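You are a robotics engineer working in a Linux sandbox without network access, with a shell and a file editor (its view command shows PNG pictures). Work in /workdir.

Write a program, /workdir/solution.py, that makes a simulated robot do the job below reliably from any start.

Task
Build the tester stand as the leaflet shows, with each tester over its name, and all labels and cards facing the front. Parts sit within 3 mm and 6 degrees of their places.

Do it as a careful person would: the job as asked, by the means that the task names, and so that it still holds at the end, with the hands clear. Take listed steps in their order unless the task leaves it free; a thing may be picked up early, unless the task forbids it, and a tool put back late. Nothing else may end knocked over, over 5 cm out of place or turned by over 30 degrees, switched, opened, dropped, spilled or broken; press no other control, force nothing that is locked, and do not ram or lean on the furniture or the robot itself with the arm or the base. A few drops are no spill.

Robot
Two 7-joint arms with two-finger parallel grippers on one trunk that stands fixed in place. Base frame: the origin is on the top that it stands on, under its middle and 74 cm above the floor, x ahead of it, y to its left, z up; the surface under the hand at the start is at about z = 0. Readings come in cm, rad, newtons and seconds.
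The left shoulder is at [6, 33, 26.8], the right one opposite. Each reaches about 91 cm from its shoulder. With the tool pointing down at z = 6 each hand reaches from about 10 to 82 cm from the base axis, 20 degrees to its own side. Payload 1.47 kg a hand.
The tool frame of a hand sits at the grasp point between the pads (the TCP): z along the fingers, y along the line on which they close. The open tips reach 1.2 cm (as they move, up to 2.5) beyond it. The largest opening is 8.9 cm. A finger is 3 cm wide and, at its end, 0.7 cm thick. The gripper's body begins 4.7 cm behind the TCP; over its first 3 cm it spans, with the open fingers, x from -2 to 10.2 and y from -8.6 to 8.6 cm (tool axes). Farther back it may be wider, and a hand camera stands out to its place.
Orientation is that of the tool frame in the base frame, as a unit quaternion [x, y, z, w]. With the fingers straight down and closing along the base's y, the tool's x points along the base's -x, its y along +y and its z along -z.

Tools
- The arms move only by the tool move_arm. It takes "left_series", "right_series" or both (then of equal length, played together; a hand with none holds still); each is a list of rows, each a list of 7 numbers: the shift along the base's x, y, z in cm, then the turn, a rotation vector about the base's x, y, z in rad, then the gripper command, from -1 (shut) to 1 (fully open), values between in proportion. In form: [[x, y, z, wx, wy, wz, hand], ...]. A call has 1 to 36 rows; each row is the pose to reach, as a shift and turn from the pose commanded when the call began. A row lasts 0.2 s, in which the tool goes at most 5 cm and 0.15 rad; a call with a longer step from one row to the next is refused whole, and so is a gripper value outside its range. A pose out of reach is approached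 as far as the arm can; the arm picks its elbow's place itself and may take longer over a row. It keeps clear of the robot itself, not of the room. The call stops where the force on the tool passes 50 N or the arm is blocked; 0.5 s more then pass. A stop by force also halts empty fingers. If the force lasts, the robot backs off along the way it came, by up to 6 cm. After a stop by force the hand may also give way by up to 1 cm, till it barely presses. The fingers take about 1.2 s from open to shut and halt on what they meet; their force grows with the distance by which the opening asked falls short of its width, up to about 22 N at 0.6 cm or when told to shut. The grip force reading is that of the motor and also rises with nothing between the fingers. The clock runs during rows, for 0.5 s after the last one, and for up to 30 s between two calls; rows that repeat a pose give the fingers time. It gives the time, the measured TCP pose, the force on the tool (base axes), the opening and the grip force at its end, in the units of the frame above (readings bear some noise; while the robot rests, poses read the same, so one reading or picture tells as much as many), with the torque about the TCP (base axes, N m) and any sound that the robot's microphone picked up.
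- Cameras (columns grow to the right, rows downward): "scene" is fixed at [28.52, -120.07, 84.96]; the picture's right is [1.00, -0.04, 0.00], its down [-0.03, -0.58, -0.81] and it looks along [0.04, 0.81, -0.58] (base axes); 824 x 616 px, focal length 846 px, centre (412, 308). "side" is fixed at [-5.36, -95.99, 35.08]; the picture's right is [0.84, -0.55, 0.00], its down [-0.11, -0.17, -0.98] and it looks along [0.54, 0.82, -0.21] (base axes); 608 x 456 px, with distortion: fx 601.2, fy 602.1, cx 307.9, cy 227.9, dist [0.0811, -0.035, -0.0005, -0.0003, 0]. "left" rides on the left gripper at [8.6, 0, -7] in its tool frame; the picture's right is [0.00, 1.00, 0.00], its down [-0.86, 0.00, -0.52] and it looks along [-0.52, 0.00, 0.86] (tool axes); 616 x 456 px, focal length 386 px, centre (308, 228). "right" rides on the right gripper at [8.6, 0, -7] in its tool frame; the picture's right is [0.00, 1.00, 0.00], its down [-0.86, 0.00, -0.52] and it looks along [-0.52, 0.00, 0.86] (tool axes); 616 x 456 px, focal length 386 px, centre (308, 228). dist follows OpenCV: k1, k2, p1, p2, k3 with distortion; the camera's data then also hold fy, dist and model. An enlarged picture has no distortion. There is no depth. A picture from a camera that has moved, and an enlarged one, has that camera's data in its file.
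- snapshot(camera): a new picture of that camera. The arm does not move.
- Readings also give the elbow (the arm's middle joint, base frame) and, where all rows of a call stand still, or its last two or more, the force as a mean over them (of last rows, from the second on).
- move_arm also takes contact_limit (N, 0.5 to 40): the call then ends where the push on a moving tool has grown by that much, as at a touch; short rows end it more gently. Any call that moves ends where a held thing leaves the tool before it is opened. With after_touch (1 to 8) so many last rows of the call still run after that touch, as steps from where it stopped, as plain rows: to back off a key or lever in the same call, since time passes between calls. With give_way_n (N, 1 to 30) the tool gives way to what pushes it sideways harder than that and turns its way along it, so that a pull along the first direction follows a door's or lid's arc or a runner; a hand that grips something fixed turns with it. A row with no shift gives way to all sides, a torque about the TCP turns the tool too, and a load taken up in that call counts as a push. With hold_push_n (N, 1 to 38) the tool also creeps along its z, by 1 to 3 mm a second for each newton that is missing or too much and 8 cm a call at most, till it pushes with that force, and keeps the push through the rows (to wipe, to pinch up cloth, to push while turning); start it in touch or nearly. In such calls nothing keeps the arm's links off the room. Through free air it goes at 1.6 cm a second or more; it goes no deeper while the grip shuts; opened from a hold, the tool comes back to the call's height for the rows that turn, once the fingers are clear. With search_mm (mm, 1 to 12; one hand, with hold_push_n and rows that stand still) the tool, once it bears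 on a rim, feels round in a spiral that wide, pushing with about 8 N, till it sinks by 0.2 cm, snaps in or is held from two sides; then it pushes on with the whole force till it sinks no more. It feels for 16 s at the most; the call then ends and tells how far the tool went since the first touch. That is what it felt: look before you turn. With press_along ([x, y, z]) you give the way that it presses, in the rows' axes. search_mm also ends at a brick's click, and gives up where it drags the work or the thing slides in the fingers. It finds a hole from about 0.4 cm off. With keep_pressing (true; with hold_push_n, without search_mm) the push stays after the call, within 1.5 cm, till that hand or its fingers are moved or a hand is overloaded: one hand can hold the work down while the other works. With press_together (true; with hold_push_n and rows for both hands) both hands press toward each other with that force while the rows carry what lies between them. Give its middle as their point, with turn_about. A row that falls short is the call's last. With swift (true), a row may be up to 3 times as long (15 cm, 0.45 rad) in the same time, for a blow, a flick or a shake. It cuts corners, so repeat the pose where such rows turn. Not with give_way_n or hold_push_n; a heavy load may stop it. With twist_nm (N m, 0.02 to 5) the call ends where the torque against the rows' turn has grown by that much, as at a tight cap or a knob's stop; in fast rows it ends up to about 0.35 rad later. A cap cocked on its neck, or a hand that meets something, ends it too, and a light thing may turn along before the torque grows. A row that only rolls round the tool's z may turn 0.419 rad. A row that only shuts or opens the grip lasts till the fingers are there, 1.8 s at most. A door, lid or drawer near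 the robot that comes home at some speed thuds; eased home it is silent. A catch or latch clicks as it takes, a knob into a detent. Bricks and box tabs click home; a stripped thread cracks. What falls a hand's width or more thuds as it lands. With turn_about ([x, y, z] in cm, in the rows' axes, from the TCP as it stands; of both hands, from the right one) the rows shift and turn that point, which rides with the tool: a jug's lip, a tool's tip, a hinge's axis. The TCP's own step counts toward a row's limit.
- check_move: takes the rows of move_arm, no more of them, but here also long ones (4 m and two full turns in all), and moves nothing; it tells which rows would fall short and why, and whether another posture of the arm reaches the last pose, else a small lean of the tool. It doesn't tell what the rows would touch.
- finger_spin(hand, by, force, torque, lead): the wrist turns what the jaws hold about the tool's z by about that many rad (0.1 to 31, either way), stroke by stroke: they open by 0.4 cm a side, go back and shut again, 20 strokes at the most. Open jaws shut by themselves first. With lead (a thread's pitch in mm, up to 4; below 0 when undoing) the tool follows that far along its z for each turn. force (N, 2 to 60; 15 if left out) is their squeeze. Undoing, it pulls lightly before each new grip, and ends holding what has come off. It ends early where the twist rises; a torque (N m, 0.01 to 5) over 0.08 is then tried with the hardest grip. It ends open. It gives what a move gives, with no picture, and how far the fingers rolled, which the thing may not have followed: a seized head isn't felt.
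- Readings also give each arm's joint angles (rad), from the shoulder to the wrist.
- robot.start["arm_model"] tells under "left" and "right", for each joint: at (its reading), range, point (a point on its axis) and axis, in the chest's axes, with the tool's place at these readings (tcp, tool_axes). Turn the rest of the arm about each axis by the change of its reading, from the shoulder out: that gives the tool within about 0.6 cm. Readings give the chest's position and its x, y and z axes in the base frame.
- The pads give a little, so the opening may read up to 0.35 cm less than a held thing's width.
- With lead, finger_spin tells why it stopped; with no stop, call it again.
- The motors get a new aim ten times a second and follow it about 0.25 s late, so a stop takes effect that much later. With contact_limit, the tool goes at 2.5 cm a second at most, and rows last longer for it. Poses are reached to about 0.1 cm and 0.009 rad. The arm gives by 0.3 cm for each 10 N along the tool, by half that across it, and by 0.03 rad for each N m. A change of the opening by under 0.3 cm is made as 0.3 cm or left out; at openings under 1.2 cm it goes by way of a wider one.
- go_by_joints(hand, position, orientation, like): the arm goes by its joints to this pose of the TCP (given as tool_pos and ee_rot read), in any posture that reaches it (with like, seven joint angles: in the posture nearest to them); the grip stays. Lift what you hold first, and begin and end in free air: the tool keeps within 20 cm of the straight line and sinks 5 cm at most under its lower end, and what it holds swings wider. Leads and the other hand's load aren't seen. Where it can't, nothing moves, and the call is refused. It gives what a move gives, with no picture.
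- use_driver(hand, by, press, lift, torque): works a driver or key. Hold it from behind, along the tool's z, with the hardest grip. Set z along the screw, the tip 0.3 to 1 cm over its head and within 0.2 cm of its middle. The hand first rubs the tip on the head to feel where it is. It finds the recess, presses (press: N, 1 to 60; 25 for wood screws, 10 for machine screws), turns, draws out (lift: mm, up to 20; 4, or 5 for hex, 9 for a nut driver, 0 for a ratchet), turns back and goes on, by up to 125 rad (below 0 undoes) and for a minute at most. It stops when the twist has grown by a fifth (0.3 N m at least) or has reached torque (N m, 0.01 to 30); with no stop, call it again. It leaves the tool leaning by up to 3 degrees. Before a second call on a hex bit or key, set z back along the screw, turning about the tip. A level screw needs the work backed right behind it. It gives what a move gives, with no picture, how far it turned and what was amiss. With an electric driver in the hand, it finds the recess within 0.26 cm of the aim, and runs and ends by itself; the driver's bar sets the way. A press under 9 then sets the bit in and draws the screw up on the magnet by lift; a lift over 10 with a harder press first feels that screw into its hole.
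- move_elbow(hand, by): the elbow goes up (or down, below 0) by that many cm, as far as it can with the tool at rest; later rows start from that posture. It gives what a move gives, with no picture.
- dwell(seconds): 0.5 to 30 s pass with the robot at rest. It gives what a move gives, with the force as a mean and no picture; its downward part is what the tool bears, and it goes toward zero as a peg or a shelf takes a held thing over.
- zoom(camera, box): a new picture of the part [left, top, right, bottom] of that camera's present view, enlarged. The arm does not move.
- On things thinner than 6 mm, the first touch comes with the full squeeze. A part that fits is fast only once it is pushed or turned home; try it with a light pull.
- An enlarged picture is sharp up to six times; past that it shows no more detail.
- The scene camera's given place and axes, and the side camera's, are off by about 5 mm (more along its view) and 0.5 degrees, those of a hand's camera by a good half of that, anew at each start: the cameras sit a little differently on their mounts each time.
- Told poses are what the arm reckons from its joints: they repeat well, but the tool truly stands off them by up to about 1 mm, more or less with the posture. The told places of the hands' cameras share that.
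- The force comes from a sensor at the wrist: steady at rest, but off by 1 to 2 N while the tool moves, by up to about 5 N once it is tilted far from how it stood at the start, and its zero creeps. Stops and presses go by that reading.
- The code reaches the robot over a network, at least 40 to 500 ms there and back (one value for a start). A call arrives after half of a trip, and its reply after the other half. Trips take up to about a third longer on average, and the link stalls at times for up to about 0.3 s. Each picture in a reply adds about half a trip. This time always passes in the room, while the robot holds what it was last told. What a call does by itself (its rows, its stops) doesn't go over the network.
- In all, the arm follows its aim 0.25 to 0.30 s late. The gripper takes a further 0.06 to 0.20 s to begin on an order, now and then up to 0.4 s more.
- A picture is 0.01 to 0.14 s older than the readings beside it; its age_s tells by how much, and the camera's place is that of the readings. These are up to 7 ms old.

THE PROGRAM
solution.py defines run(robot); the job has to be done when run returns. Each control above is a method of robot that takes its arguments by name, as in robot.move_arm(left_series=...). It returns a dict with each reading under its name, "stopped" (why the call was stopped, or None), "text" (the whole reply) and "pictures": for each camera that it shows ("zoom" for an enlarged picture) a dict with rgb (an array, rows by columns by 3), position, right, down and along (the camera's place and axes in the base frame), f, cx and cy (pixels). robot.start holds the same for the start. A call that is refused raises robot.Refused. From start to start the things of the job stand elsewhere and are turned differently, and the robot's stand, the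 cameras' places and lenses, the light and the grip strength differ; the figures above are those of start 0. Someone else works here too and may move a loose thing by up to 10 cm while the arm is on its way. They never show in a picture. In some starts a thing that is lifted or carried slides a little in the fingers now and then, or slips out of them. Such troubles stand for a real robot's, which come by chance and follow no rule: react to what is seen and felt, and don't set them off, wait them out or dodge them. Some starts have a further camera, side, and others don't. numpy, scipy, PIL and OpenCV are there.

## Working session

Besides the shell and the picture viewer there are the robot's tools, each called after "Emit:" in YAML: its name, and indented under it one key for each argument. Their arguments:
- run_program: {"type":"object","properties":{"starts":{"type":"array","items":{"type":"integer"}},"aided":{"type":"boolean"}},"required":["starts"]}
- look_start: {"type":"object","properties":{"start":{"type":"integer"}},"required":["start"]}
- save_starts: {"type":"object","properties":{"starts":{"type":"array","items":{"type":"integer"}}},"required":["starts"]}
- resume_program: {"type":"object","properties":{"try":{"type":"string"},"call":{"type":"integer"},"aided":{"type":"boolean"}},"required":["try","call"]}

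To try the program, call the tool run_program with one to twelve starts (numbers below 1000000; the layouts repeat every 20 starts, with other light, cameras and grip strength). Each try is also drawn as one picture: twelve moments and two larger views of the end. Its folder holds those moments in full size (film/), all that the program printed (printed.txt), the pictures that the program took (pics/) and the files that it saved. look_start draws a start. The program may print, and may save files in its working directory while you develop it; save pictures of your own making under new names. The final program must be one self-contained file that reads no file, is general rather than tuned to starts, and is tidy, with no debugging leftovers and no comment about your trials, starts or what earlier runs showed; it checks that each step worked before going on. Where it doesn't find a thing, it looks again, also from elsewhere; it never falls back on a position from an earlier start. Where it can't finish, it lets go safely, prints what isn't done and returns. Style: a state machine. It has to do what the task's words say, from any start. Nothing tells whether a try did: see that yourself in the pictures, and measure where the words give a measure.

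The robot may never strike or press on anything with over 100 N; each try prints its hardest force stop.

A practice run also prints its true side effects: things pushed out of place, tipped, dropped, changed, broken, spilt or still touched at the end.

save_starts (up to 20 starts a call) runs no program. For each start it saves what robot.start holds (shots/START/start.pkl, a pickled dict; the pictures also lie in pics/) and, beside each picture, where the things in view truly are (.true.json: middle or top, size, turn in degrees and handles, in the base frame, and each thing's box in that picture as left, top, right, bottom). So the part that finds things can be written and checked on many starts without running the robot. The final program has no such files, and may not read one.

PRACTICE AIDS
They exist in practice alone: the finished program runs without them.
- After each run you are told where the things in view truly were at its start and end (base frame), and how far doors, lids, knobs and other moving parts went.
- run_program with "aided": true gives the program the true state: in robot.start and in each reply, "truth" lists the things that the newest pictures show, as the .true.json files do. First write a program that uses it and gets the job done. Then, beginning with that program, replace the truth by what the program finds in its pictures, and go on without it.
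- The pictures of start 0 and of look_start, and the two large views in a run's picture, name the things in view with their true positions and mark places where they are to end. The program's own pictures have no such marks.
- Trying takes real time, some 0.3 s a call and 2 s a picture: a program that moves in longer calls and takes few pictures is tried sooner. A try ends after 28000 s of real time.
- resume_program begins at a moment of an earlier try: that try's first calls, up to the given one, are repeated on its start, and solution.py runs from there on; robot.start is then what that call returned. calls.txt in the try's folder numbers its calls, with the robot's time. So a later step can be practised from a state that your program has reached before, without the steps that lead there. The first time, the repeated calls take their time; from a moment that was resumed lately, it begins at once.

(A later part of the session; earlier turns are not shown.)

```bash
cd /workdir && wc -l src/* && cat src/a_geometry* src/b_shapes* src/e_parts*
```

```text
    98 src/a_geometry.py
   273 src/b_shapes.py
   212 src/d_fit.py
   334 src/e_parts.py
   190 src/f_robot.py
   173 src/g_find.py
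   328 src/h_plan.py
   102 src/i_move.py
   305 src/j_eyes.py
   319 src/k_job.py
  2334 total
import collections
import contextlib
import functools
import itertools
from dataclasses import dataclass

import cv2
import numpy as np
from scipy.spatial.transform import Rotation

EX, EY, EZ = np.eye(3)
AXES = (EZ, -EZ, EX, -EX, EY, -EY)


# ---------------------------------------------------------------- rigid motions
# A pose is a 4 x 4 matrix in cm; angles are in degrees unless named otherwise.

def pose(at=(0, 0, 0), turn=None):
    T = np.eye(4)
    T[:3, 3] = at
    if turn is not None:
        T[:3, :3] = turn
    return T


def shift(x=0.0, y=0.0, z=0.0):
    return pose((x, y, z))


def spin(axis, degrees):
    return pose(turn=Rotation.from_rotvec(np.radians(degrees) * np.asarray(axis, float)).as_matrix())


def twist(x):
    """The pose for a shift and a rotation vector (rad)."""
    return pose(x[:3], Rotation.from_rotvec(x[3:]).as_matrix())


def inverse(T):
    return pose(-T[:3, :3].T @ T[:3, 3], T[:3, :3].T)


def carry(T, points):
    return np.asarray(points, float) @ T[:3, :3].T + T[:3, 3]


def step_between(A, B):
    """Shift and rotation vector (rad), in base axes, that lead from pose A to pose B."""
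    return np.r_[B[:3, 3] - A[:3, 3], Rotation.from_matrix(B[:3, :3] @ A[:3, :3].T).as_rotvec()]


def stepped(A, step):
    return pose(A[:3, 3] + step[:3], Rotation.from_rotvec(step[3:]).as_matrix() @ A[:3, :3])


def apart(A, B):
    """Distance and angle between two poses."""
    step = step_between(A, B)
    return np.linalg.norm(step[:3]), np.degrees(np.linalg.norm(step[3:]))


def raised(T, dz):
    return shift(z=dz) @ T


def heading(T):
    return np.degrees(np.arctan2(T[1, 0], T[0, 0]))


def turned(T, point, degrees):
    """A pose turned about the vertical through a point."""
    return pose(point) @ spin(EZ, degrees) @ pose(-np.asarray(point)) @ T


def uppermost(T):
    """The direction, along one of a pose's own axes, that points up most nearly."""
    return max(AXES, key=lambda axis: axis @ T[2, :3])


def tilt(T):
    return np.degrees(np.arccos(np.clip(T[2, 2], -1, 1)))


def turn_onto(a, b):
    """The least turn that takes one direction to another."""
    return pose(turn=Rotation.align_vectors([b], [a])[0].as_matrix())


def levelled(T, z):
    return pose((T[0, 3], T[1, 3], z)) @ spin(EZ, heading(T))


def unit(v):
    return v / np.maximum(np.linalg.norm(v, axis=-1, keepdims=True), 1e-9)


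def dot(a, b):
    return np.sum(a * b, axis=-1)


# ---------------------------------------------------------------- shapes
# A shape's frame lies in the middle of its foot: x to the right as seen from the front,
# y to the back, z up.

EDGE_PITCH = 0.25


def oval(a, b, power, angles):
    c, s = np.cos(angles), np.sin(angles)
    r = (np.abs(c) ** power + np.abs(s) ** power) ** (-1 / power)
    return np.stack([a * r * c, b * r * s], axis=-1)


def box_span(start, ray, low, high):
    """Where the lines start + t * ray enter and leave a box."""
    ray = np.where(np.abs(ray) < 1e-9, 1e-9, ray)
    t0, t1 = (low - start) / ray, (high - start) / ray
    return np.minimum(t0, t1).max(axis=-1), np.maximum(t0, t1).min(axis=-1)


def box_distance(points, low, high):
    beyond = np.maximum(low - points, points - high)
    return np.linalg.norm(np.maximum(beyond, 0), axis=-1) + np.minimum(beyond.max(axis=-1), 0)


def box_corners(low, high):
    return np.array(list(itertools.product(*zip(low, high))))


def box_skin(low, high, pitch):
    """Points on the faces of a box."""
    lines = [np.linspace(a, b, int(np.ceil(abs(b - a) / pitch)) + 1) for a, b in zip(low, high)]
    grid = np.stack(np.meshgrid(*lines, indexing="ij"), axis=-1)
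    outer = np.ones(grid.shape[:3], bool)
    outer[1:-1, 1:-1, 1:-1] = False
    return grid[outer]


class Blocks:
    """A shape made of boxes with rounded edges and of holes with chamfered mouths."""

    def __init__(self):
        self.boxes = []
        self.edges = np.zeros((0, 15))

    def add_edge(self, points, tangent, normal_a, normal_b, radius=0.0, weight=1.0, detail=0.0):
        """An edge between two faces. One of a hole has a detail: the width it takes to tell it."""
        columns = [np.broadcast_to(v, points.shape) for v in (points, tangent, normal_a, normal_b)]
        extras = np.broadcast_to([radius, weight, detail], (len(points), 3))
        self.edges = np.vstack([self.edges, np.hstack(columns + [extras])])

    def add_line(self, a, b, normal_a, normal_b, radius=0.0, weight=1.0, detail=0.0):
        length = np.linalg.norm(b - a)
        count = max(2, int(length / EDGE_PITCH + 0.5))
        trim = min(0.3 * length, 0.08 + radius)
        along = np.linspace(trim, length - trim, count)[:, None]
        self.add_edge(a + along * unit(b - a), unit(b - a), normal_a, normal_b, radius, weight, detail)

    def add_box(self, size, at=(0, 0, 0), radius=0.0, weight=1.0, foot_weight=0.3):
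        half = np.array(size) / 2
        middle = np.array(at) + EZ * half[2]
        self.boxes.append((middle - half, middle + half))
        axes = np.eye(3)
        for i, j, k in ((0, 1, 2), (1, 0, 2), (2, 0, 1)):
            for sj, sk in itertools.product((-1, 1), repeat=2):
                centre = middle + sj * half[j] * axes[j] + sk * half[k] * axes[k]
                share = foot_weight if k == 2 and sk < 0 else 1.0
                self.add_line(centre - half[i] * axes[i], centre + half[i] * axes[i],
                              sj * axes[j], sk * axes[k], radius, weight * share)
        return self

    def add_square_hole(self, at, size, chamfer):
        half = np.array(size) / 2
        for (i, out), side in itertools.product(((0, EX), (1, EY)), (-1, 1)):
            along, slope = np.cross(EZ, out), unit(EZ - side * out)
            for grow, depth, other, detail in ((chamfer, 0, EZ, chamfer), (0, chamfer, -side * out, 1.0)):
                centre = np.array(at) + side * out * (half[i] + grow) - EZ * depth
                reach = along * (half[1 - i] + grow)
                self.add_line(centre - reach, centre + reach, slope, other, detail=detail)
        return self

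    def add_oval_hole(self, at, size, power, chamfer):
        angles = np.linspace(0, 2 * np.pi, 48, endpoint=False)
        ring = np.c_[oval(size[0] / 2, size[1] / 2, power, angles), np.zeros(len(angles))]
        tangent = unit(np.roll(ring, -1, 0) - np.roll(ring, 1, 0))
        out = np.cross(tangent, EZ)
        self.add_edge(ring + at + chamfer * out, tangent, unit(EZ - out), EZ, detail=chamfer)
        self.add_edge(ring + at - chamfer * EZ, tangent, unit(EZ - out), -out, detail=1.0)
        return self

    @property
    def bounds(self):
        return np.min([b[0] for b in self.boxes], 0), np.max([b[1] for b in self.boxes], 0)

    def contour(self, eye, focal):
        """Points of the edges seen from the eye, the direction across each, and their weights."""
        points, tangent, a, b = (self.edges[:, i:i + 3] for i in (0, 3, 6, 9))
        radius, weight, detail = self.edges[:, 12:13], self.edges[:, 13], self.edges[:, 14]
        ray = unit(eye - points)
        sees_a, sees_b = dot(a, ray) > 0, dot(b, ray) > 0
        across = unit(np.cross(ray, tangent))
        across *= np.where(dot(across, a + b) < 0, -1, 1)[:, None]
        inner = sees_a & sees_b
        points = points + radius * (np.where(inner[:, None], unit(a + b), across) - a - b)
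        weight = weight * np.where(inner & (radius[:, 0] > 0), 0.3, 1.0) * np.sqrt(1 - dot(ray, tangent) ** 2)
        keep = (sees_a | sees_b) & (np.abs(dot(ray, tangent)) < 0.985)
        resolved = detail * focal > 3 * np.linalg.norm(eye - points, axis=1)
        keep &= np.where(detail > 0, resolved | ~inner, ~self.hides(points, eye, -0.02 - 0.3 * radius.max()))
        return points[keep], across[keep], weight[keep]

    def hides(self, points, eye, margin):
        hidden = np.zeros(len(points), bool)
        for low, high in self.boxes:
            enter, leave = box_span(points, eye - points, low - margin, high + margin)
            hidden |= (enter < leave) & (leave > 0) & (enter < 1)
        return hidden

    def distance(self, points):
        return np.min([box_distance(points, low, high) for low, high in self.boxes], axis=0)

    def hull(self):
        return np.vstack([box_skin(low, high, 1.0) for low, high in self.boxes])

    def surface(self, eye):
        """Points that lie well within the shape's outline."""
        low, high = self.boxes[0]
        return low + (high - low) * np.array(list(itertools.product((0.12, 0.37, 0.63, 0.88), (0.15, 0.85), (0.55, 0.85))))

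    def face_depth(self, x, z):
        return np.full_like(x, self.bounds[1][1])


class Bottle:
    """A shape with oval sections, given as rows of height, half width and half depth."""

    def __init__(self, sections, power, cap_from, cap_power):
        self.sections = np.array(sections, float)
        self.power, self.cap_from, self.cap_power = power, cap_from, cap_power
        top = self.sections[-1, 0]
        corner = np.array([*self.sections[:, 1:].max(axis=0), top])
        self.bounds = corner * [-1, -1, 0], corner
        self.boxes = [self.bounds]
        run = np.r_[0, np.cumsum(np.linalg.norm(np.diff(self.sections, axis=0), axis=1))]
        stops = np.linspace(0, run[-1], int(top / 0.1))
        z, a, b = (np.interp(stops, run, column)[:, None] for column in self.sections.T)
        angles = np.linspace(0, 2 * np.pi, 64, endpoint=False)
        rings = oval(a, b, self.power_at(z), angles)
        self.skin = np.dstack([rings, np.broadcast_to(z, rings.shape[:2])])
        around = np.roll(self.skin, -1, 1) - np.roll(self.skin, 1, 1)
        self.normals = unit(np.cross(around, np.gradient(self.skin, axis=0)))
        self.normals[0], self.normals[-1] = -EZ, EZ
        a, b = self.half_widths(cap_from)
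        self.seam = np.c_[oval(a, b, self.power_at(cap_from), angles[::2]), np.full(32, cap_from)]

    def power_at(self, z):
        return np.interp(z, [self.cap_from - 1, self.cap_from], [self.power, self.cap_power])

    def half_widths(self, z):
        return (np.interp(z, self.sections[:, 0], self.sections[:, i]) for i in (1, 2))

    def contour(self, eye, focal):
        facing = dot(self.normals, unit(eye - self.skin))
        points, across, weights = [], [], []
        for axis, weight in ((0, 0.7), (1, 0.4)):
            ahead = [np.roll(v, -1, axis) for v in (facing, self.skin, self.normals)]
            turns = facing * ahead[0] < 0
            turns[-1] &= axis == 1
            share = (facing[turns] / (facing[turns] - ahead[0][turns]))[:, None]
            points.append(self.skin[turns] * (1 - share) + ahead[1][turns] * share)
            across.append(unit(self.normals[turns] * (1 - share) + ahead[2][turns] * share))
            weights.append(np.full(len(share), weight))
        tangent, ray = unit(np.roll(self.seam, -1, 0) - np.roll(self.seam, 1, 0)), unit(eye - self.seam)
        front = dot(np.cross(tangent, EZ), ray) > 0.15
        points.append(self.seam[front])
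        across.append(unit(np.cross(ray, tangent))[front])
        weights.append(np.ones(front.sum()))
        points, across, weights = (np.concatenate(v) for v in (points, across, weights))
        keep = ~self.hides(points, eye, -0.05)
        return points[keep], across[keep], weights[keep]

    def hides(self, points, eye, margin):
        low, high = self.bounds
        enter, leave = box_span(points, eye - points, low - margin, high + margin)
        enter = np.maximum(enter, 0)
        hidden = enter < leave
        t = np.linspace(enter[hidden], leave[hidden], 24)[..., None]
        x, y, z = np.moveaxis(points[hidden] + t * (eye - points[hidden]), -1, 0)
        a, b = (np.maximum(w + margin, 1e-3) for w in self.half_widths(z))
        power = self.power_at(z)
        hidden[hidden] = (np.abs(x / a) ** power + np.abs(y / b) ** power < 1).any(axis=0)
        return hidden

    def distance(self, points):
        x, y, z = np.moveaxis(points, -1, 0)
        a, b = self.half_widths(np.clip(z, 0.3, self.bounds[1][2] - 0.3))
        power = self.power_at(z)
        level = np.maximum((np.abs(x / a) ** power + np.abs(y / b) ** power) ** (1 / power), 1e-6)
        beyond = np.stack([0.9 * np.hypot(x, y) * (1 - 1 / level), np.maximum(-z, z - self.bounds[1][2])])
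        return np.linalg.norm(np.maximum(beyond, 0), axis=0) + np.minimum(beyond.max(axis=0), 0)

    def hull(self):
        return np.vstack([self.skin[:-1:8, ::4].reshape(-1, 3), self.skin[-1, ::4]])

    def surface(self, eye):
        points, normals = (v[4::6, ::5].reshape(-1, 3) for v in (self.skin, self.normals))
        points = points[dot(normals, unit(eye - points)) > 0.35]
        return points[~self.hides(points, eye, -0.05)]

    def face_depth(self, x, z):
        a, b = self.half_widths(z)
        return b * np.maximum(1 - np.abs(x / a) ** self.power, 0) ** (1 / self.power)


OPEN = 8.9
WRIST = 24.7
CAMERA_BOXES = [((3.5, -0.6, -12.8), (8.2, 0.6, -9.0)), ((8.4, -1.2, -7.1), (9.9, 1.2, -6.5)),
                ((7.5, -1.2, -7.8), (10.3, 1.2, -7.1)), ((7.5, -1.2, -9.9), (10.7, 1.2, -7.8))]


def finger_tip(width):
    """How far the finger tips reach beyond the TCP at an opening."""
    return np.sqrt(5.5 ** 2 - (width / 2 - 0.82) ** 2) - 3.0


@functools.lru_cache(maxsize=None)
def gripper_boxes(width):
    """The gripper as boxes in its tool frame, the two fingers first."""
    tip, half = finger_tip(width), width / 2
    boxes = [((-1.5, half, tip - 4.1), (1.5, half + 0.65, tip)),
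             ((-0.8, half, tip - 4.1), (0.8, half + 1.3, tip - 0.8)),
             ((-1.4, half, -4.8), (1.4, half + 1.6, tip - 4.1))]
    joint, elbow = np.array([0, half + 1.2, tip - 4.6]), np.array([0, 4.55 + 0.42 * width, tip - 6.7 - 0.17 * width])
    for a, b in ((joint, elbow), (elbow, np.array([0, 4.0, -8.5]))):
        boxes += [(middle - (0.75, 0.55, 0.55), middle + (0.75, 0.55, 0.55)) for middle in np.linspace(a, b, 6)]
    boxes = [box for low, high in boxes
             for box in ((low, high), ((low[0], -high[1], low[2]), (high[0], -low[1], high[2])))]
    boxes += [((-2.0, -5.1, -8.2), (3.0, 5.1, -4.7)), ((-2.6, -3.5, -8.2), (3.3, 3.5, -6.5)),
              ((-2.8, -5.1, -15.0), (3.2, 5.1, -8.2)), ((-3.7, -3.7, -26.0), (3.7, 3.7, -8.2)),
              ((-5.5, -1.7, -11.9), (-3.2, 1.7, -8.2)), *CAMERA_BOXES]
    return [(np.array(low), np.array(high)) for low, high in boxes]


@functools.lru_cache(maxsize=None)
def gripper_skin(width, pitch=0.7):
    return np.vstack([box_skin(low, high, pitch) for low, high in gripper_boxes(width)])


def wrist_skin():
    """Points around all that the wrist's side joint may take up, whichever way it is turned."""
    ring = oval(12.5, 12.5, 2, np.arange(24) * np.pi / 12)
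    return np.vstack([np.c_[ring * share, np.full(24, z - WRIST)] for share, z in ((1, -3), (1, 3), (0.7, 5))])
< truncated lines 364-437 >
... side, with the fingers' ends just above the floor."""
    found = []
    leans = [lean * way for lean in (45, 60, 90, 115, 135) for way in (1, -1)]
    for (turn, width), lean, gap in itertools.product(widths.items(), leans, (0.4, 0.6, 0.8)):
        below_axis = shape.bounds[1][1 if turn % 180 == 0 else 0] - gap
        bite = (below_axis - 1.5 * abs(np.cos(np.radians(lean)))) / abs(np.sin(np.radians(lean)))
        if below_axis > 0.09:
            found += grasps({turn: width}, [(0, height, 3 * gap)], bite, [lean])
    return found


def upended(height):
    """The turn that swaps a part's foot and top."""
    return shift(z=height) @ spin(EX, 180)


def both_ways(width, depth, depth_cost):
    return {0: (width, 0), 180: (width, 0), 90: (depth, depth_cost), 270: (depth, depth_cost)}


class Thing(Placed):
    """Something in the room, with the latest pictures that showed it where it is now.

    colours maps each colour that it has to the range of heights at which it shows.
    """

    reversible = False

    def __init__(self, name, shape, T=None, colours=()):
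        super().__init__(T, shape)
        self.name, self.known, self.views = name, False, []
        self.colours = colours if isinstance(colours, dict) else dict.fromkeys(colours, (-np.inf, np.inf))
        self.corners = box_corners(*shape.bounds)
        self.height = shape.bounds[1][2]

    def skin(self):
        return self.shape.hull()

    @property
    def fallen(self):
        return bool(tilt(self.T) > 20)

    def middle(self):
        return carry(self.T, EZ * self.height / 2)

    def paint(self, points):
        """Each colour, and at which of the points (in the thing's frame) it may show."""
        return [(colour, (points[:, 2] >= low) & (points[:, 2] < high)) for colour, (low, high) in self.colours.items()]

    def displacement(self, A, B):
        """How far the thing's corners at one pose are from its corners at another."""
        gaps = np.linalg.norm(carry(A, self.corners)[:, None] - carry(B, self.corners), axis=-1)
        alike = self.reversible | (self.corners[:, None, 2] == self.corners[:, 2])
        return np.where(alike, gaps, np.inf).min(axis=1).max()


class Part(Thing):
    """A thing with a seat in the stand's frame, which it enters at the height of the mouth.

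    label gives the half width and the range of heights of the writing on its front, if it has one.
    It is let go drop above its seat. The low holds are for when it has fallen over;
    then it is easily taken for being turned by one of the lookalikes.
    """

    def __init__(self, name, shape, seat, mouth, holds, colours=(), label=None, drop=0.0, low_holds=(), lookalikes=()):
        super().__init__(name, shape, colours=colours)
        self.seat, self.depth, self.grasps = pose(seat), mouth - seat[2], holds
        self.label, self.drop, self.low_grasps, self.lookalikes = label, drop, list(low_holds), lookalikes
        self.stands_alone, self.reversible = bool(self.corners[-1, 1] > 0.5), not colours
        self.on_stand = None

    @property
    def seated(self):
        return self.on_stand is not None

    def flanks(self):
        """The directions, in its frame, that can point up when it lies on its side."""
        return [EY, -EY] + [EX, -EX] * (self.stands_alone and isinstance(self.shape, Blocks))

    def touches(self):
        """Ways to set the fingertips, one behind the other along the part, on the face that it turns up."""
        size, up = np.ptp(self.corners, axis=0), uppermost(self.T)
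        along = max((axis for axis in np.eye(3) if not axis @ up), key=lambda axis: axis @ size)
        for share, way, lean in itertools.product((0, -0.22, 0.22), (1, -1), (0, -20, 20, -40, 40)):
            point = EZ * self.height / 2 + share * size * along
            near = self.skin[np.abs((self.skin - point) @ along) < 1.7] - point
            face = pose(point + up * (near @ up).max(), np.column_stack([np.cross(way * along, -up), way * along, -up]))
            tip = shift(1.5 * np.sign(lean), 0, -finger_tip(TOUCH_SPAN))
            yield Touch(face @ spin(EY, lean) @ tip, TOUCH_SPAN, 2 * abs(share) + abs(lean) / 40)

    def label_points(self, face, count):
        """A grid on the front (face 1) or back (face -1), where the writing would be."""
        half_width, low, high = self.label
        x, z = np.meshgrid(np.linspace(-half_width, half_width, count), np.linspace(low, high, count))
        return np.stack([x, -face * self.shape.face_depth(x, z), z], axis=-1)


def make_stand():
    shape = Blocks().add_box((22.4, 11.2, STAND_TOP), radius=0.13, foot_weight=0.1)
    for side in (-1, 1):
        shape.add_square_hole((side * SOCKET_X, BACK_ROW, STAND_TOP), (1.66, 1.46), CHAMFER)
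    shape.add_square_hole((0, MIDDLE_ROW, STAND_TOP), (5.92, 4.52), CHAMFER)
    shape.add_square_hole((0, FRONT_ROW, STAND_TOP), (7.19, 0.29), CHAMFER)
    shape.add_oval_hole((-POCKET_X, MIDDLE_ROW, STAND_TOP), (4.08, 2.35), 2.68, CHAMFER)
    shape.add_oval_hole((POCKET_X, MIDDLE_ROW, STAND_TOP), (4.43, 2.67), 3.18, CHAMFER)
    return Thing("stand", shape)


def make_card_board():
    """The board with the holders, less the edges at its back, which the header card hides."""
    shape = Blocks().add_box((20, 17, 0.8), radius=0.15, foot_weight=0.1)
    for size, at in (((18.9, 1.76, 3.0), (0, 6.22)), ((8.2, 1.8, 1.3), (0, -5.8)),
                     ((2.8, 2.6, 2.1), (-6.5, -0.5)), ((2.8, 2.6, 2.1), (6.5, -0.5))):
        shape.add_box(size, (*at, 0.8), 0.12, weight=0.1 if size[0] > 10 else 0.3, foot_weight=0.1)
    shape.edges = shape.edges[shape.edges[:, 1] < 4.5]
    return Thing("card board", shape, colours=[SLATE])


def make_tester_board():
    return Thing("tester board", Blocks().add_box((18, 17, 0.6), radius=0.15, foot_weight=0.1), colours=[SLATE])


def make_backdrop():
    """The space behind the work that the hands keep out of, for the sake of what stands there."""
    shape = Blocks()
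    shape.boxes = [(np.array([x, -90, -1]), np.array([70, 90, z]))
                   for x, z in ((1.5, 7.2), (6, 11.8), (10, 15), (12.5, 19), (15.5, 23), (18.5, 27))]
    return Thing("backdrop", shape)


def make_trunk():
    shape = Blocks().add_box((10.6, 10.6, 7.9)).add_box((19.4, 5.4, 2.2), (-2.4, 0, 7.9))
    for z in range(10, 40, 3):
        shape.add_box((6.0, 4.6, 3.0), (-0.5 * (z - 8), 0, z))
    return Thing("trunk", shape)


def make_post(name, side):
    shape = Blocks().add_box((0.56, 0.42, 10), weight=0.5, foot_weight=1)
    for flange in (-1, 1):
        shape.add_box((1.6, 0.49, 10), (0, flange * 0.455, 0), 0.08, foot_weight=1)
    widths = both_ways(1.6, 1.4, 0.3)
    holds = grasps(widths, [(0, 8.2, 0)], 1.7, (0, 15, -15, 30, -30, 45, -45, 60, -60))
    low_holds = [grasp for height in (5.5, 7.5, 9.0) for grasp in low_grasps(shape, widths, height)]
    return Part(name, shape, (side * SOCKET_X, BACK_ROW, 0.4), STAND_TOP, holds,
                low_holds=low_holds, lookalikes=[spin(EZ, 90)])


def make_header():
    shape = Blocks().add_box((17.6, 0.3, 17.0))
    shape.add_line(np.array([-8.8, -0.15, 0.5]), np.array([8.8, -0.15, 0.5]), -EY, -EY)
    holds = grasps({90: (0.3, 0), 270: (0.3, 0)}, [(0, 15.0, 0)], 2.0, (0, -12, 12, -24))
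    return Part("header card", shape, (0, BACK_ROW, STAND_TOP), 10.6, holds, [PLUM, PAPER], (6.0, 12.4, 16.2))


def make_ticket():
    shape = Blocks().add_box((7.0, 0.2, 3.8), foot_weight=1)
    holds = [grasp for x in (2.4, -2.4, 2.8, -2.8, 3.1, -3.1) for grasp in grasps(
        {90: (0.2, 0), 270: (0.2, 0)}, [(x, 3.3, x * x / 12)], 0.6, np.sign(x) * np.array([7, 10, 12, 15, 18, 22]))]
    return Part("price ticket", shape, (0, FRONT_ROW, 1.2), STAND_TOP, holds, [YELLOW, PAPER], (2.6, 1.9, 3.4), 0.7)


def make_plinth():
    shape = Blocks().add_box((5.8, 4.4, 3.2), radius=0.16, foot_weight=0.7)
    shape.add_oval_hole((0, 0, 3.2), (4.13, 2.645), 2.7, CHAMFER)
    widths = both_ways(5.8, 4.4, 0)
    holds = grasps(widths, [(0, 2.3, 0), (0, 2.7, 0.3)], 0.9, (0, 11, 15, -15, 22, 30, -30, 45, -45))
    holds += grasps(widths, [(0.8, 2.7, 0.5)], 0.9, (7,))
    low_holds = grasps(widths, [(0, 1.6, 0)], 0.9, (90, -90)) + grasps(widths, [(0, 0.7, 0)], 0.9, (135, -135, 180))
    return Part("plinth", shape, (0, MIDDLE_ROW, 1.6), STAND_TOP, holds, [GOLD],
                low_holds=low_holds, lookalikes=[upended(3.2)])


def make_tester(name, shape, body, cap, seat, mouth, hold_height):
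    def widths(height):
        return both_ways(*np.round(2 * np.max(list(shape.half_widths(height + np.linspace(-1.4, 1.4, 9))), axis=1), 1), 0)

    leans = (0, 12, 15, -15, 20, 25, 30, -30, 35, -38, 45, -45, 60, -60)
    holds = grasps(widths(hold_height), [(0, hold_height, 0)], 1.7, leans)
    low_holds = [grasp for height in np.linspace(1.5, hold_height, 4) for grasp in low_grasps(shape, widths(height), height)]
    colours = {body: (0, shape.cap_from), cap: (shape.cap_from, np.inf)}
    label = (1.0, 0.3 * shape.bounds[1][2], 0.58 * shape.bounds[1][2])
    return Part(name, shape, seat, mouth, holds, colours, label, low_holds=low_holds)


NIGHT_LOTION = Bottle([(0, 1.77, 1.06), (0.12, 1.86, 1.14), (0.4, 1.93, 1.21), (1.5, 1.99, 1.24), (5.0, 2.02, 1.25),
                       (6.6, 2.0, 1.25), (7.4, 1.96, 1.23), (7.9, 1.87, 1.2), (8.25, 1.68, 1.19), (8.55, 1.33, 1.12),
                       (8.75, 1.07, 1.07), (10.45, 1.02, 1.02), (10.55, 1.0, 1.0), (10.6, 0.88, 0.88)], 2.62, 8.72, 2.0)
HAND_LOTION = Bottle([(0, 1.78, 0.91), (0.12, 1.88, 1.0), (0.4, 1.94, 1.07), (1.5, 1.96, 1.11), (3.0, 1.94, 1.09),
                      (4.2, 1.85, 1.08), (5.4, 1.83, 1.06), (6.6, 1.85, 1.02), (7.4, 1.9, 1.0), (8.0, 1.94, 1.02),
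                      (8.6, 1.79, 1.0), (9.2, 1.57, 0.97), (9.53, 1.35, 0.96), (9.65, 1.11, 0.8), (9.72, 0.44, 0.28)],
                     2.62, 7.88, 2.3)
FOOT_TALC = Bottle([(0, 1.88, 0.99), (0.12, 2.07, 1.18), (0.4, 2.16, 1.28), (1.3, 2.12, 1.28), (2.5, 2.06, 1.27),
                    (3.3, 1.93, 1.19), (4.1, 1.8, 1.14), (4.8, 1.71, 1.11), (5.4, 1.72, 1.1), (6.0, 1.93, 1.19),
                    (6.6, 2.05, 1.29), (8.27, 2.03, 1.29), (8.4, 1.95, 1.21), (8.47, 0.58, 0.43)], 2.84, 6.56, 2.23)


class Kit:
    """The things of the job; parts lists them in the order of the leaflet's steps."""

    def __init__(self):
        self.stand, self.card_board, self.tester_board = make_stand(), make_card_board(), make_tester_board()
        self.backdrop, self.trunk = make_backdrop(), make_trunk()
        self.posts = [make_post("right post", 1), make_post("left post", -1)]
        self.header, self.plinth, self.ticket = make_header(), make_plinth(), make_ticket()
        self.testers = [
            make_tester("night lotion", NIGHT_LOTION, WINE, BROWN, (0, MIDDLE_ROW, 3.3), 4.8, 6.3),
            make_tester("foot talc", FOOT_TALC, SKY, WHITE, (POCKET_X, MIDDLE_ROW, 0.9), STAND_TOP, 7.3),
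            make_tester("hand lotion", HAND_LOTION, ORANGE, GREEN, (-POCKET_X, MIDDLE_ROW, 0.9), STAND_TOP, 7.6)]
        self.parts = [*self.posts, self.header, self.plinth, *self.testers, self.ticket]
        self.holders = {self.posts[0]: shift(6.5, -0.5, 0.8), self.posts[1]: shift(-6.5, -0.5, 0.8),
                        self.header: shift(0, 6.22, 0.8), self.ticket: shift(0, -5.8, 0.8)}

    def things(self, *but):
        return [thing for thing in (self.stand, self.card_board, self.tester_board, *self.parts)
                if thing.known and thing not in but]

    def obstacles(self, *but):
        bases = [carry(base.T, base.corners) for base in self.things(*self.parts)]
        self.backdrop.T = shift(max((corners[:, 0].max() for corners in bases), default=38.0))
        return self.things(*but) + [self.backdrop, self.trunk]

    def home(self, part):
        return self.card_board if part in self.holders else self.tester_board

    def likely_place(self, thing):
        if isinstance(thing, Part) and self.home(thing).known:
            return self.home(thing).middle()
        board = self.home(thing) if isinstance(thing, Part) else thing
        return np.array([27.0, {self.stand: 0, self.card_board: 26, self.tester_board: -24}[board], 0])

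    def floor(self, thing, places):
        """The heights of the tops that a thing would rest on with its middle over the places."""
        heights = np.zeros(np.shape(places)[:-1])
        for base in self.things(*self.parts) if isinstance(thing, Part) else ():
            top = base.shape.boxes[0][1]
            heights = np.where(np.all(np.abs(carry(inverse(base.T), places)[..., :2]) < top[:2], axis=-1), top[2], heights)
        return heights

    def set_on_floor(self, thing, T):
        """A pose moved up or down till the thing rests on the top below its middle."""
        return raised(T, self.floor(thing, carry(T, EZ * thing.height / 2)) - carry(T, thing.skin)[:, 2].min())

    def laid_flat(self, thing, T):
        """The pose nearest to a given one at which a thing rests on a face."""
        about = pose(carry(T, EZ * thing.height / 2))
        return self.set_on_floor(thing, about @ turn_onto(T[:3, :3] @ uppermost(T), EZ) @ inverse(about) @ T)

    def has_room(self, thing):
        """Whether a fallen thing's pose is possible, in that it does not reach deep into another thing."""
        core = carry(thing.T, thing.skin)
        return not thing.fallen or all(other.shape.distance(carry(inverse(other.T), core)).min() > -0.4
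                                       for other in self.things(thing))

    def sockets(self, part):
        """The poses that a holder or the stand would give a part."""
        kin = [part] + [post for post in self.posts if part in self.posts and post is not part]
        return ([self.card_board.T @ self.holders[p] for p in kin if p in self.holders and self.card_board.known]
                + [self.stand.T @ p.seat for p in kin if p in self.parts and self.stand.known])

    def mates(self, part):
        """The parts that take a part up."""
        return {self.header: self.posts, self.testers[0]: [self.plinth]}.get(part, [])

    def seat_line(self, part, like):
        """The seat of a part, the same way round as a given pose, under the mouth as that really is."""
        seat = self.stand.T @ part.seat
        mates = [mate for mate in self.mates(part) if mate.seated]
        if mates:
            tops = np.array([carry(mate.T, EZ * mate.height) for mate in mates])
            seat[:2, 3] = tops.mean(axis=0)[:2]
            if len(tops) == 2:
                across = carry(inverse(seat), tops[0]) - carry(inverse(seat), tops[1])
                seat = seat @ spin(EZ, np.degrees(np.arctan(across[1] / across[0])))
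        return seat if seat[:3, 0] @ like[:3, 0] > 0 else seat @ spin(EZ, 180)

    def follow_stand(self):
        for part in self.parts:
            if part.seated:
                part.T = self.stand.T @ part.on_stand
```

```bash
cd /workdir && cat src/h_plan*
```

```text
# ---------------------------------------------------------------- planning

TIGHT, ROOMY = 0.3, 1.5
HOVER_GAP = 0.5
CARRY_GAP, SAG = 3.2, 1.5
OVER_TESTERS = 12.5
RELAY_COST = 2.0
SPOT_PITCH = 4.5
WIDE_BERTH = 36.0


def clearance(points, things, enough=3.0):
    """The least distance from the points to the table and the things, up to enough."""
    least = min(enough, points[:, 2].min())
    low, high = points.min(axis=0) - enough, points.max(axis=0) + enough
    for thing in things:
        corners = carry(thing.T, thing.corners)
        if np.all(corners.max(axis=0) > low) and np.all(corners.min(axis=0) < high):
            local = carry(inverse(thing.T), points)
            local = local[box_distance(local, *thing.shape.bounds) < least]
            if len(local):
                least = min(least, thing.shape.distance(local).min())
    return least


def approach_clearance(tool, opening, things):
    """How near the gripper comes to anything as it goes straight down to the tool pose."""
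    points = carry(tool, gripper_skin(opening))
    points = points[points[:, 2] < 23]
    least = clearance(points, things)
    for lift in (1.5, 3, 5, 7.5, 10, 13):
        if least > 0:
            least = min(least, clearance(points + EZ * lift, things))
    return least


def summit(legs):
    return max(leg.end[2, 3] for leg in legs)


def effort(legs):
    return summit(legs) + 0.1 * sum(apart(leg.start, leg.end)[0] for leg in legs)


def points_down(tool):
    return tool[2, 2] < -0.45 and abs(tool[2, 1]) < 0.5


@dataclass
class Load:
    """A part in a hand: its pose in the tool frame now and when it was gripped, and where it was taken from."""
    part: Part
    grasp: Grasp
    held: np.ndarray
    gripped: np.ndarray
    origin: np.ndarray


@dataclass
class Plan:
    """Which hand takes a part from a pose, how, and where it sets it down.

    That is its seat, or else a place from which one of the sequels can take it there.
    """
    side: str
    grasp: Grasp
    start: np.ndarray
    goal: np.ndarray
    cost: float
    sequels: list = ()
    rehearsed: bool = False
    roll: float = None

    @property
    def final(self):
        return not self.sequels


def cheapest(plans):
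    return sorted((plan for plan in plans if plan.cost < np.inf), key=lambda plan: plan.cost)


def best_stops(choices):
    """Of the lists of plans that lead on from different poses, the best, cut down to their best plans."""
    return sorted((cheapest(plans)[:3] for plans in choices if plans), key=lambda plans: plans[0].cost)[:30]


class Planner:
    def __init__(self, rig, kit):
        self.rig, self.kit, self.costs = rig, kit, {}

    def stretch_cost(self, side, tool):
        """Grows where the arm is too folded or too stretched for a pose."""
        wrist = carry(tool, -EZ * WRIST)
        distance = np.linalg.norm(wrist - self.rig.shoulder[side])
        columns = np.array([shoulder[:2] for shoulder in self.rig.shoulder.values()])
        gap = np.linalg.norm(carry(tool, gripper_skin(3.0, 3.0))[:, None, :2] - columns, axis=-1).min()
        if not 17 < distance < 71 or gap < 5.5:
            return np.inf
        return (max(0, 28 - distance) / 5 + max(0, distance - 62) / 5 + max(0, 9 - gap) / 3
                + max(0, abs(self.easy_roll(side, tool)) - 160) / 50)

    def easy_roll(self, side, tool):
        """The wrist's roll at a pose with the elbow up; it is at its ends with the camera toward the elbow."""
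        reach = carry(tool, -EZ * WRIST) - self.rig.shoulder[side]
        forearm = np.degrees(np.arctan2(reach[1], reach[0])) - 15 * np.sign(self.rig.shoulder[side][1])
        return wrapped(180 + self.rig.roll_sign[side] * (hand_yaw(tool) - forearm))

    def turns(self, side, start, end, roll):
        """The ways to turn from start to end, each with the wrist's roll after it, the likeliest first."""
        easy = self.easy_roll(side, end)
        nearest = wrapped(hand_yaw(end) - hand_yaw(start))
        options = []
        for turn in (nearest, nearest - 360, nearest + 360):
            rough = roll + self.rig.roll_sign[side] * turn
            options.append((turn, rough + wrapped(easy - rough)))
        return sorted((option for option in options if abs(option[1]) < 215),
                      key=lambda option: abs(option[0]) + 12 * max(0, abs(option[1]) - 170))

    def route(self, start, end, turn, opening, load, lane=(-np.inf, np.inf)):
        """Up, across within a lane (a range of x) and down again.

        It runs as low as leaves room for the hand and for its load, even if that sags.
        """
        hand, things = gripper_skin(round(opening, 1), 1.5), self.kit.obstacles(load and load.part)

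        def room_at(T):
            cargo = [carry(raised(T, -sag) @ load.held, load.part.skin) for sag in (0, SAG)] if load else []
            return clearance(np.vstack([carry(T, hand), *cargo]), things)

        room = ROOMY if load else min(ROOMY, room_at(start) - 0.05, room_at(end) - 0.05)
        for level in np.arange(min(start[2, 3], end[2, 3]), 55, 1.5):
            risen = [raised(T, max(0.0, level - T[2, 3])) for T in (start, end)]
            middle = Leg(*(shift(np.clip(T[0, 3], *lane) - T[0, 3]) @ T for T in risen), turn)
            across = [Leg(risen[0], middle.start), middle, Leg(middle.end, risen[1])]
            if all(room_at(T) >= room for leg in across for T in leg.even(1.5, 7)):
                break
            room = ROOMY
        legs = [Leg(start, risen[0]), *across, Leg(risen[1], end)]
        return [leg for leg in legs if leg is middle or apart(leg.start, leg.end)[0] > 0.05]

    def routes(self, side, start, end, roll, opening, load=None):
        """The ways from start to end, the likeliest first, each with the wrist's roll after it.

        A load is rather taken round the front of tall things than over them.
        """
        turns = self.turns(side, start, end, roll)
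        for turn, after in turns:
            ways = [self.route(start, end, turn, opening, load)]
            if load and summit(ways[0]) > max(start[2, 3], end[2, 3]) + 3:
                ways += [self.route(start, end, turn, opening, load, (-np.inf, end[0, 3] - gap)) for gap in (3, 6, 9)]
            yield from ((legs, after) for legs in sorted(ways, key=effort))
        for turn, after in turns if min(start[0, 3], end[0, 3]) < WIDE_BERTH - 5 else ():
            yield self.route(start, end, turn, opening, load, (WIDE_BERTH, np.inf)), after

    def routes_from_here(self, side, end, load=None):
        return self.routes(side, self.rig.tool(side), end, self.rig.roll(side), self.rig.width(side), load)

    def lift_height(self, part, T):
        """How far a part has to rise from a pose to be clear of a holder, socket or pocket there."""
        skin = carry(T, part.skin)
        for lift in np.arange(CARRY_GAP, 14, 0.5):
            if clearance(skin + EZ * (lift - SAG), self.kit.things(part)) > ROOMY:
                return lift
        return CARRY_GAP + part.depth

    def hover(self, part, T, grasp):
        """The pose above a grasp at which the fingers are clear of the part and of any tester beside it."""
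        tool = T @ grasp.tool
        tips = carry(tool, gripper_skin(grasp.approach_opening, 1.5))[:, 2].min()
        return raised(tool, max(carry(T, part.corners)[:, 2].max() + 2.5, OVER_TESTERS) - tips)

    def grasp_costs(self, part, T, grasp, opening):
        """For each hand, how awkward it is to hold a part at a pose and to come and go there."""
        tool = T @ grasp.tool
        if not points_down(tool):
            return np.full(2, np.inf)
        key = tool.tobytes(), opening
        if key not in self.costs:
            self.costs[key] = self.tool_costs(part, tool, grasp.width, opening)
        return self.costs[key]

    def tool_costs(self, part, tool, width, opening):
        costs = np.array([self.stretch_cost(side, tool) for side in SIDES])
        costs += 3 * abs(tool[2, 1]) + max(0, 135 - tilt(tool)) / 8
        things, eye = self.kit.obstacles(part), carry(tool, self.rig.on_tool[SIDES[0]][:3, 3])
        if costs.min() == np.inf or any(thing.hides(tool[None, :3, 3], eye, 0.0)[0] for thing in things):
            return np.full(2, np.inf)
        room = min(approach_clearance(tool, opening, things), clearance(carry(tool, gripper_skin(width)), things),
                   clearance(carry(tool, wrist_skin()), set(things) - {self.kit.trunk}) - 1.0)
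        return costs + (2.5 * max(0, 1.0 - room) if room > TIGHT else np.inf)

    def seats(self, part):
        seat = self.kit.stand.T @ part.seat
        return [seat] if part.label else [seat, seat @ spin(EZ, 180)]

    def endings(self, part, holds):
        """The grasps with which a part can be seated: each with the seat and the costs for both hands."""
        found = []
        for grasp, seat in itertools.product(holds, self.seats(part)):
            costs = self.grasp_costs(part, raised(seat, part.drop), grasp, grasp.release_opening)
            if costs.min() < np.inf:
                found.append((grasp, seat, costs + grasp.cost + 0.5 * max(0, (seat @ grasp.tool)[0, 0] + 0.5)))
        return sorted(found, key=lambda ending: ending[2].min())

    def free_poses(self, part, attitudes):
        """Poses, within the span of the boards, at which a part rests on one level top with room around it."""
        kit, things = self.kit, self.kit.obstacles(part)
        span = np.vstack([carry(base.T, base.corners) for base in kit.things(*kit.parts)])
        rows = np.arange(span[:, 1].min() + 3, span[:, 1].max() - 2, SPOT_PITCH)
        for x, y, attitude in itertools.product(np.arange(span[:, 0].max() - 3, 12, -SPOT_PITCH), rows, attitudes):
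            T = kit.set_on_floor(part, shift(x, y) @ attitude @ shift(z=-part.height / 2))
            corners = carry(T, part.corners)
            floors = kit.floor(part, 0.8 * corners + 0.2 * corners.mean(axis=0))
            footprint = carry(T, part.skin) * (1, 1, 0) + EZ * (floors[0] + 1)
            if np.ptp(floors) == 0 and floors[0] < STAND_TOP and clearance(footprint, things) > 0.8:
                yield T

    def standing_poses(self, part):
        return self.free_poses(part, [spin(EZ, turn) for turn in (-90, -135, -45, -180, 0) if part.stands_alone])

    def lying_poses(self, part):
        """Free poses on a flank that a fallen part is near to having up, with its top not pointing away."""
        nearness = [flank @ part.T[2, :3] for flank in part.flanks()]
        ups = [flank for flank, near in zip(part.flanks(), nearness) if near > max(nearness) - 0.3]
        tipped = [pose(turn=[-EZ, np.cross(up, -EZ), up]) for up in ups if part.fallen and part.stands_alone]
        return self.free_poses(part, [spin(EZ, turn) @ T for T in tipped for turn in (0, -45, 45, -90, 90)])

    def direct_plans(self, part, start, endings):
        return cheapest(Plan(side, grasp, start, seat, cost) for grasp, seat, put in endings
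                        for side, cost in zip(SIDES, put + self.grasp_costs(part, start, grasp, grasp.approach_opening)))

    def relay_plans(self, part, starts, holds, stops, fee):
        """Plans that take a part to one of the stops, each of which is given as the plans that lead on from it."""
        takes = [(start, grasp, grasp.cost + self.grasp_costs(part, start, grasp, grasp.approach_opening))
                 for start, grasp in itertools.product(starts, holds) if stops]
        takes = sorted((take for take in takes if take[2].min() < np.inf), key=lambda take: take[2].min())
        return cheapest(Plan(side, grasp, start, sequels[0].start, fee + sequels[0].cost + cost / 2, sequels)
                        for sequels, (start, grasp, take) in itertools.product(stops, takes[:12])
                        for side, cost in zip(SIDES, take + self.grasp_costs(part, sequels[0].start, grasp,
                                                                             grasp.release_opening)))

    def drag_goals(self, part):
        """For each way in which a part can be dragged, the pose that gives it most room, with a rating."""
        kit, things = self.kit, self.kit.obstacles(part)

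        def room(T, lift):
            return clearance(carry(raised(T, lift), part.skin), things, lift)

        least = min(room(part.T, 0.3), 0.25) - 0.1
        for direction, swerve in itertools.product(range(0, 360, 30), (0, -6, 6)):
            way = (pose(spin(EZ, direction)[:3, 0] * distance) @ turned(part.T, part.middle(), swerve * distance)
                   for distance in range(1, 13))
            rated = []
            for distance, T in enumerate(itertools.takewhile(lambda T: room(T, 0.3) > least, way), 1):
                flat = kit.laid_flat(part, T)
                if distance > 1 and room(flat, 0.3) > 0.15:
                    rated.append((room(flat, 4) + room(flat, 8) - 0.2 * distance - 2 * apart(T, flat)[0], T))
            if rated:
                yield max(rated, key=lambda entry: entry[0])

    def drag_plans(self, part, onward):
        """Plans that drag a part out of a tight spot, to a pose from which onward has plans for it."""
        found = []
        touches = [(touch, touch.cost + self.grasp_costs(part, part.T, touch, touch.width)) for touch in part.touches()]
        touches = sorted((entry for entry in touches if entry[1].min() < np.inf), key=lambda entry: entry[1].min())[:8]
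        for _, goal in sorted(self.drag_goals(part), key=lambda entry: -entry[0])[:12]:
            way, sequels = Leg(part.T, goal).even(3, 20), None
            for touch, costs in touches:
                costs = costs + np.max([self.grasp_costs(part, T, touch, touch.width) for T in way], axis=0)
                if costs.min() < np.inf and sequels is None:
                    sequels = cheapest(onward(self.kit.laid_flat(part, goal)))[:6]
                found += [Plan(side, touch, part.T, goal, sequels[0].cost + cost / 2, sequels)
                          for side, cost in zip(SIDES, costs) if sequels]
        return cheapest(found)

    def plans(self, part, relays):
        """All ways to get a part to its seat or nearer to it, the best first, given the relays that it has had."""
        self.costs.clear()
        holds = part.grasps + part.low_grasps * part.fallen
        upright = [grasp for grasp in holds if points_down(grasp.tool)]
        endings, fee = self.endings(part, upright), RELAY_COST * (1 + 2 * relays)

        def alike(T):
            return [T] + [T @ upended(part.height)] * (part.reversible and part.fallen)

        def seating(T):
            return [plan for start in alike(T) for plan in self.direct_plans(part, start, endings)]

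        def erecting(T, stops):
            return seating(T) + self.relay_plans(part, alike(T), upright, stops, fee)

        limit = fee + 1 + min((put.min() for _, _, put in endings), default=0)
        yield from [plan for plan in cheapest(seating(part.T)) if plan.cost < limit][:8]
        standing = best_stops(self.direct_plans(part, T, endings[:5]) for T in self.standing_poses(part))
        yield from cheapest(erecting(part.T, standing))[:60]
        lying = best_stops(erecting(T, standing[:6]) for T in self.lying_poses(part))
        yield from self.relay_plans(part, alike(part.T), holds, lying, fee)[:30]
        yield from self.drag_plans(part, lambda T: erecting(T, standing[:6]) + self.relay_plans(
            part, alike(T), holds, lying[:6], fee))[:20]

    def workable(self, part, plan):
        """Whether the arms, from where they are, can go through a plan and on from there to the seat."""
        return self.in_reach(part, plan) and (plan.final or any(self.workable(part, sequel) for sequel in plan.sequels))

    def in_reach(self, part, plan):
        if not plan.rehearsed:
            plan.rehearsed, plan.roll = True, self.rehearse(part, plan)
        return plan.roll is not None

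    def rehearse(self, part, plan):
        """The wrist's roll over the part from which its arm can go through the whole of a plan, or None."""
        rig, side, grasp = self.rig, plan.side, plan.grasp
        hover, take = self.hover(part, plan.start, grasp), plan.start @ grasp.tool
        lifted = raised(take, self.lift_height(part, plan.start))
        put = raised(plan.goal, plan.final * part.drop) @ grasp.tool
        above = raised(plan.goal, CARRY_GAP + plan.final * part.depth) @ grasp.tool
        load, tried = Load(part, grasp, inverse(grasp.tool), inverse(grasp.tool), plan.start), set()
        for legs, roll in self.routes(side, rig.tool(side), hover, rig.roll(side), grasp.approach_opening):
            legs += [Leg(hover, take), Leg(take, lifted)]
            if roll not in tried and rig.reaches(side, legs):
                tried.add(roll)
                if any(rig.reaches(side, legs + onward + [Leg(above, put)])
                       for onward, _ in self.routes(side, lifted, above, roll, grasp.width, load)):
                    return roll
        return None
```

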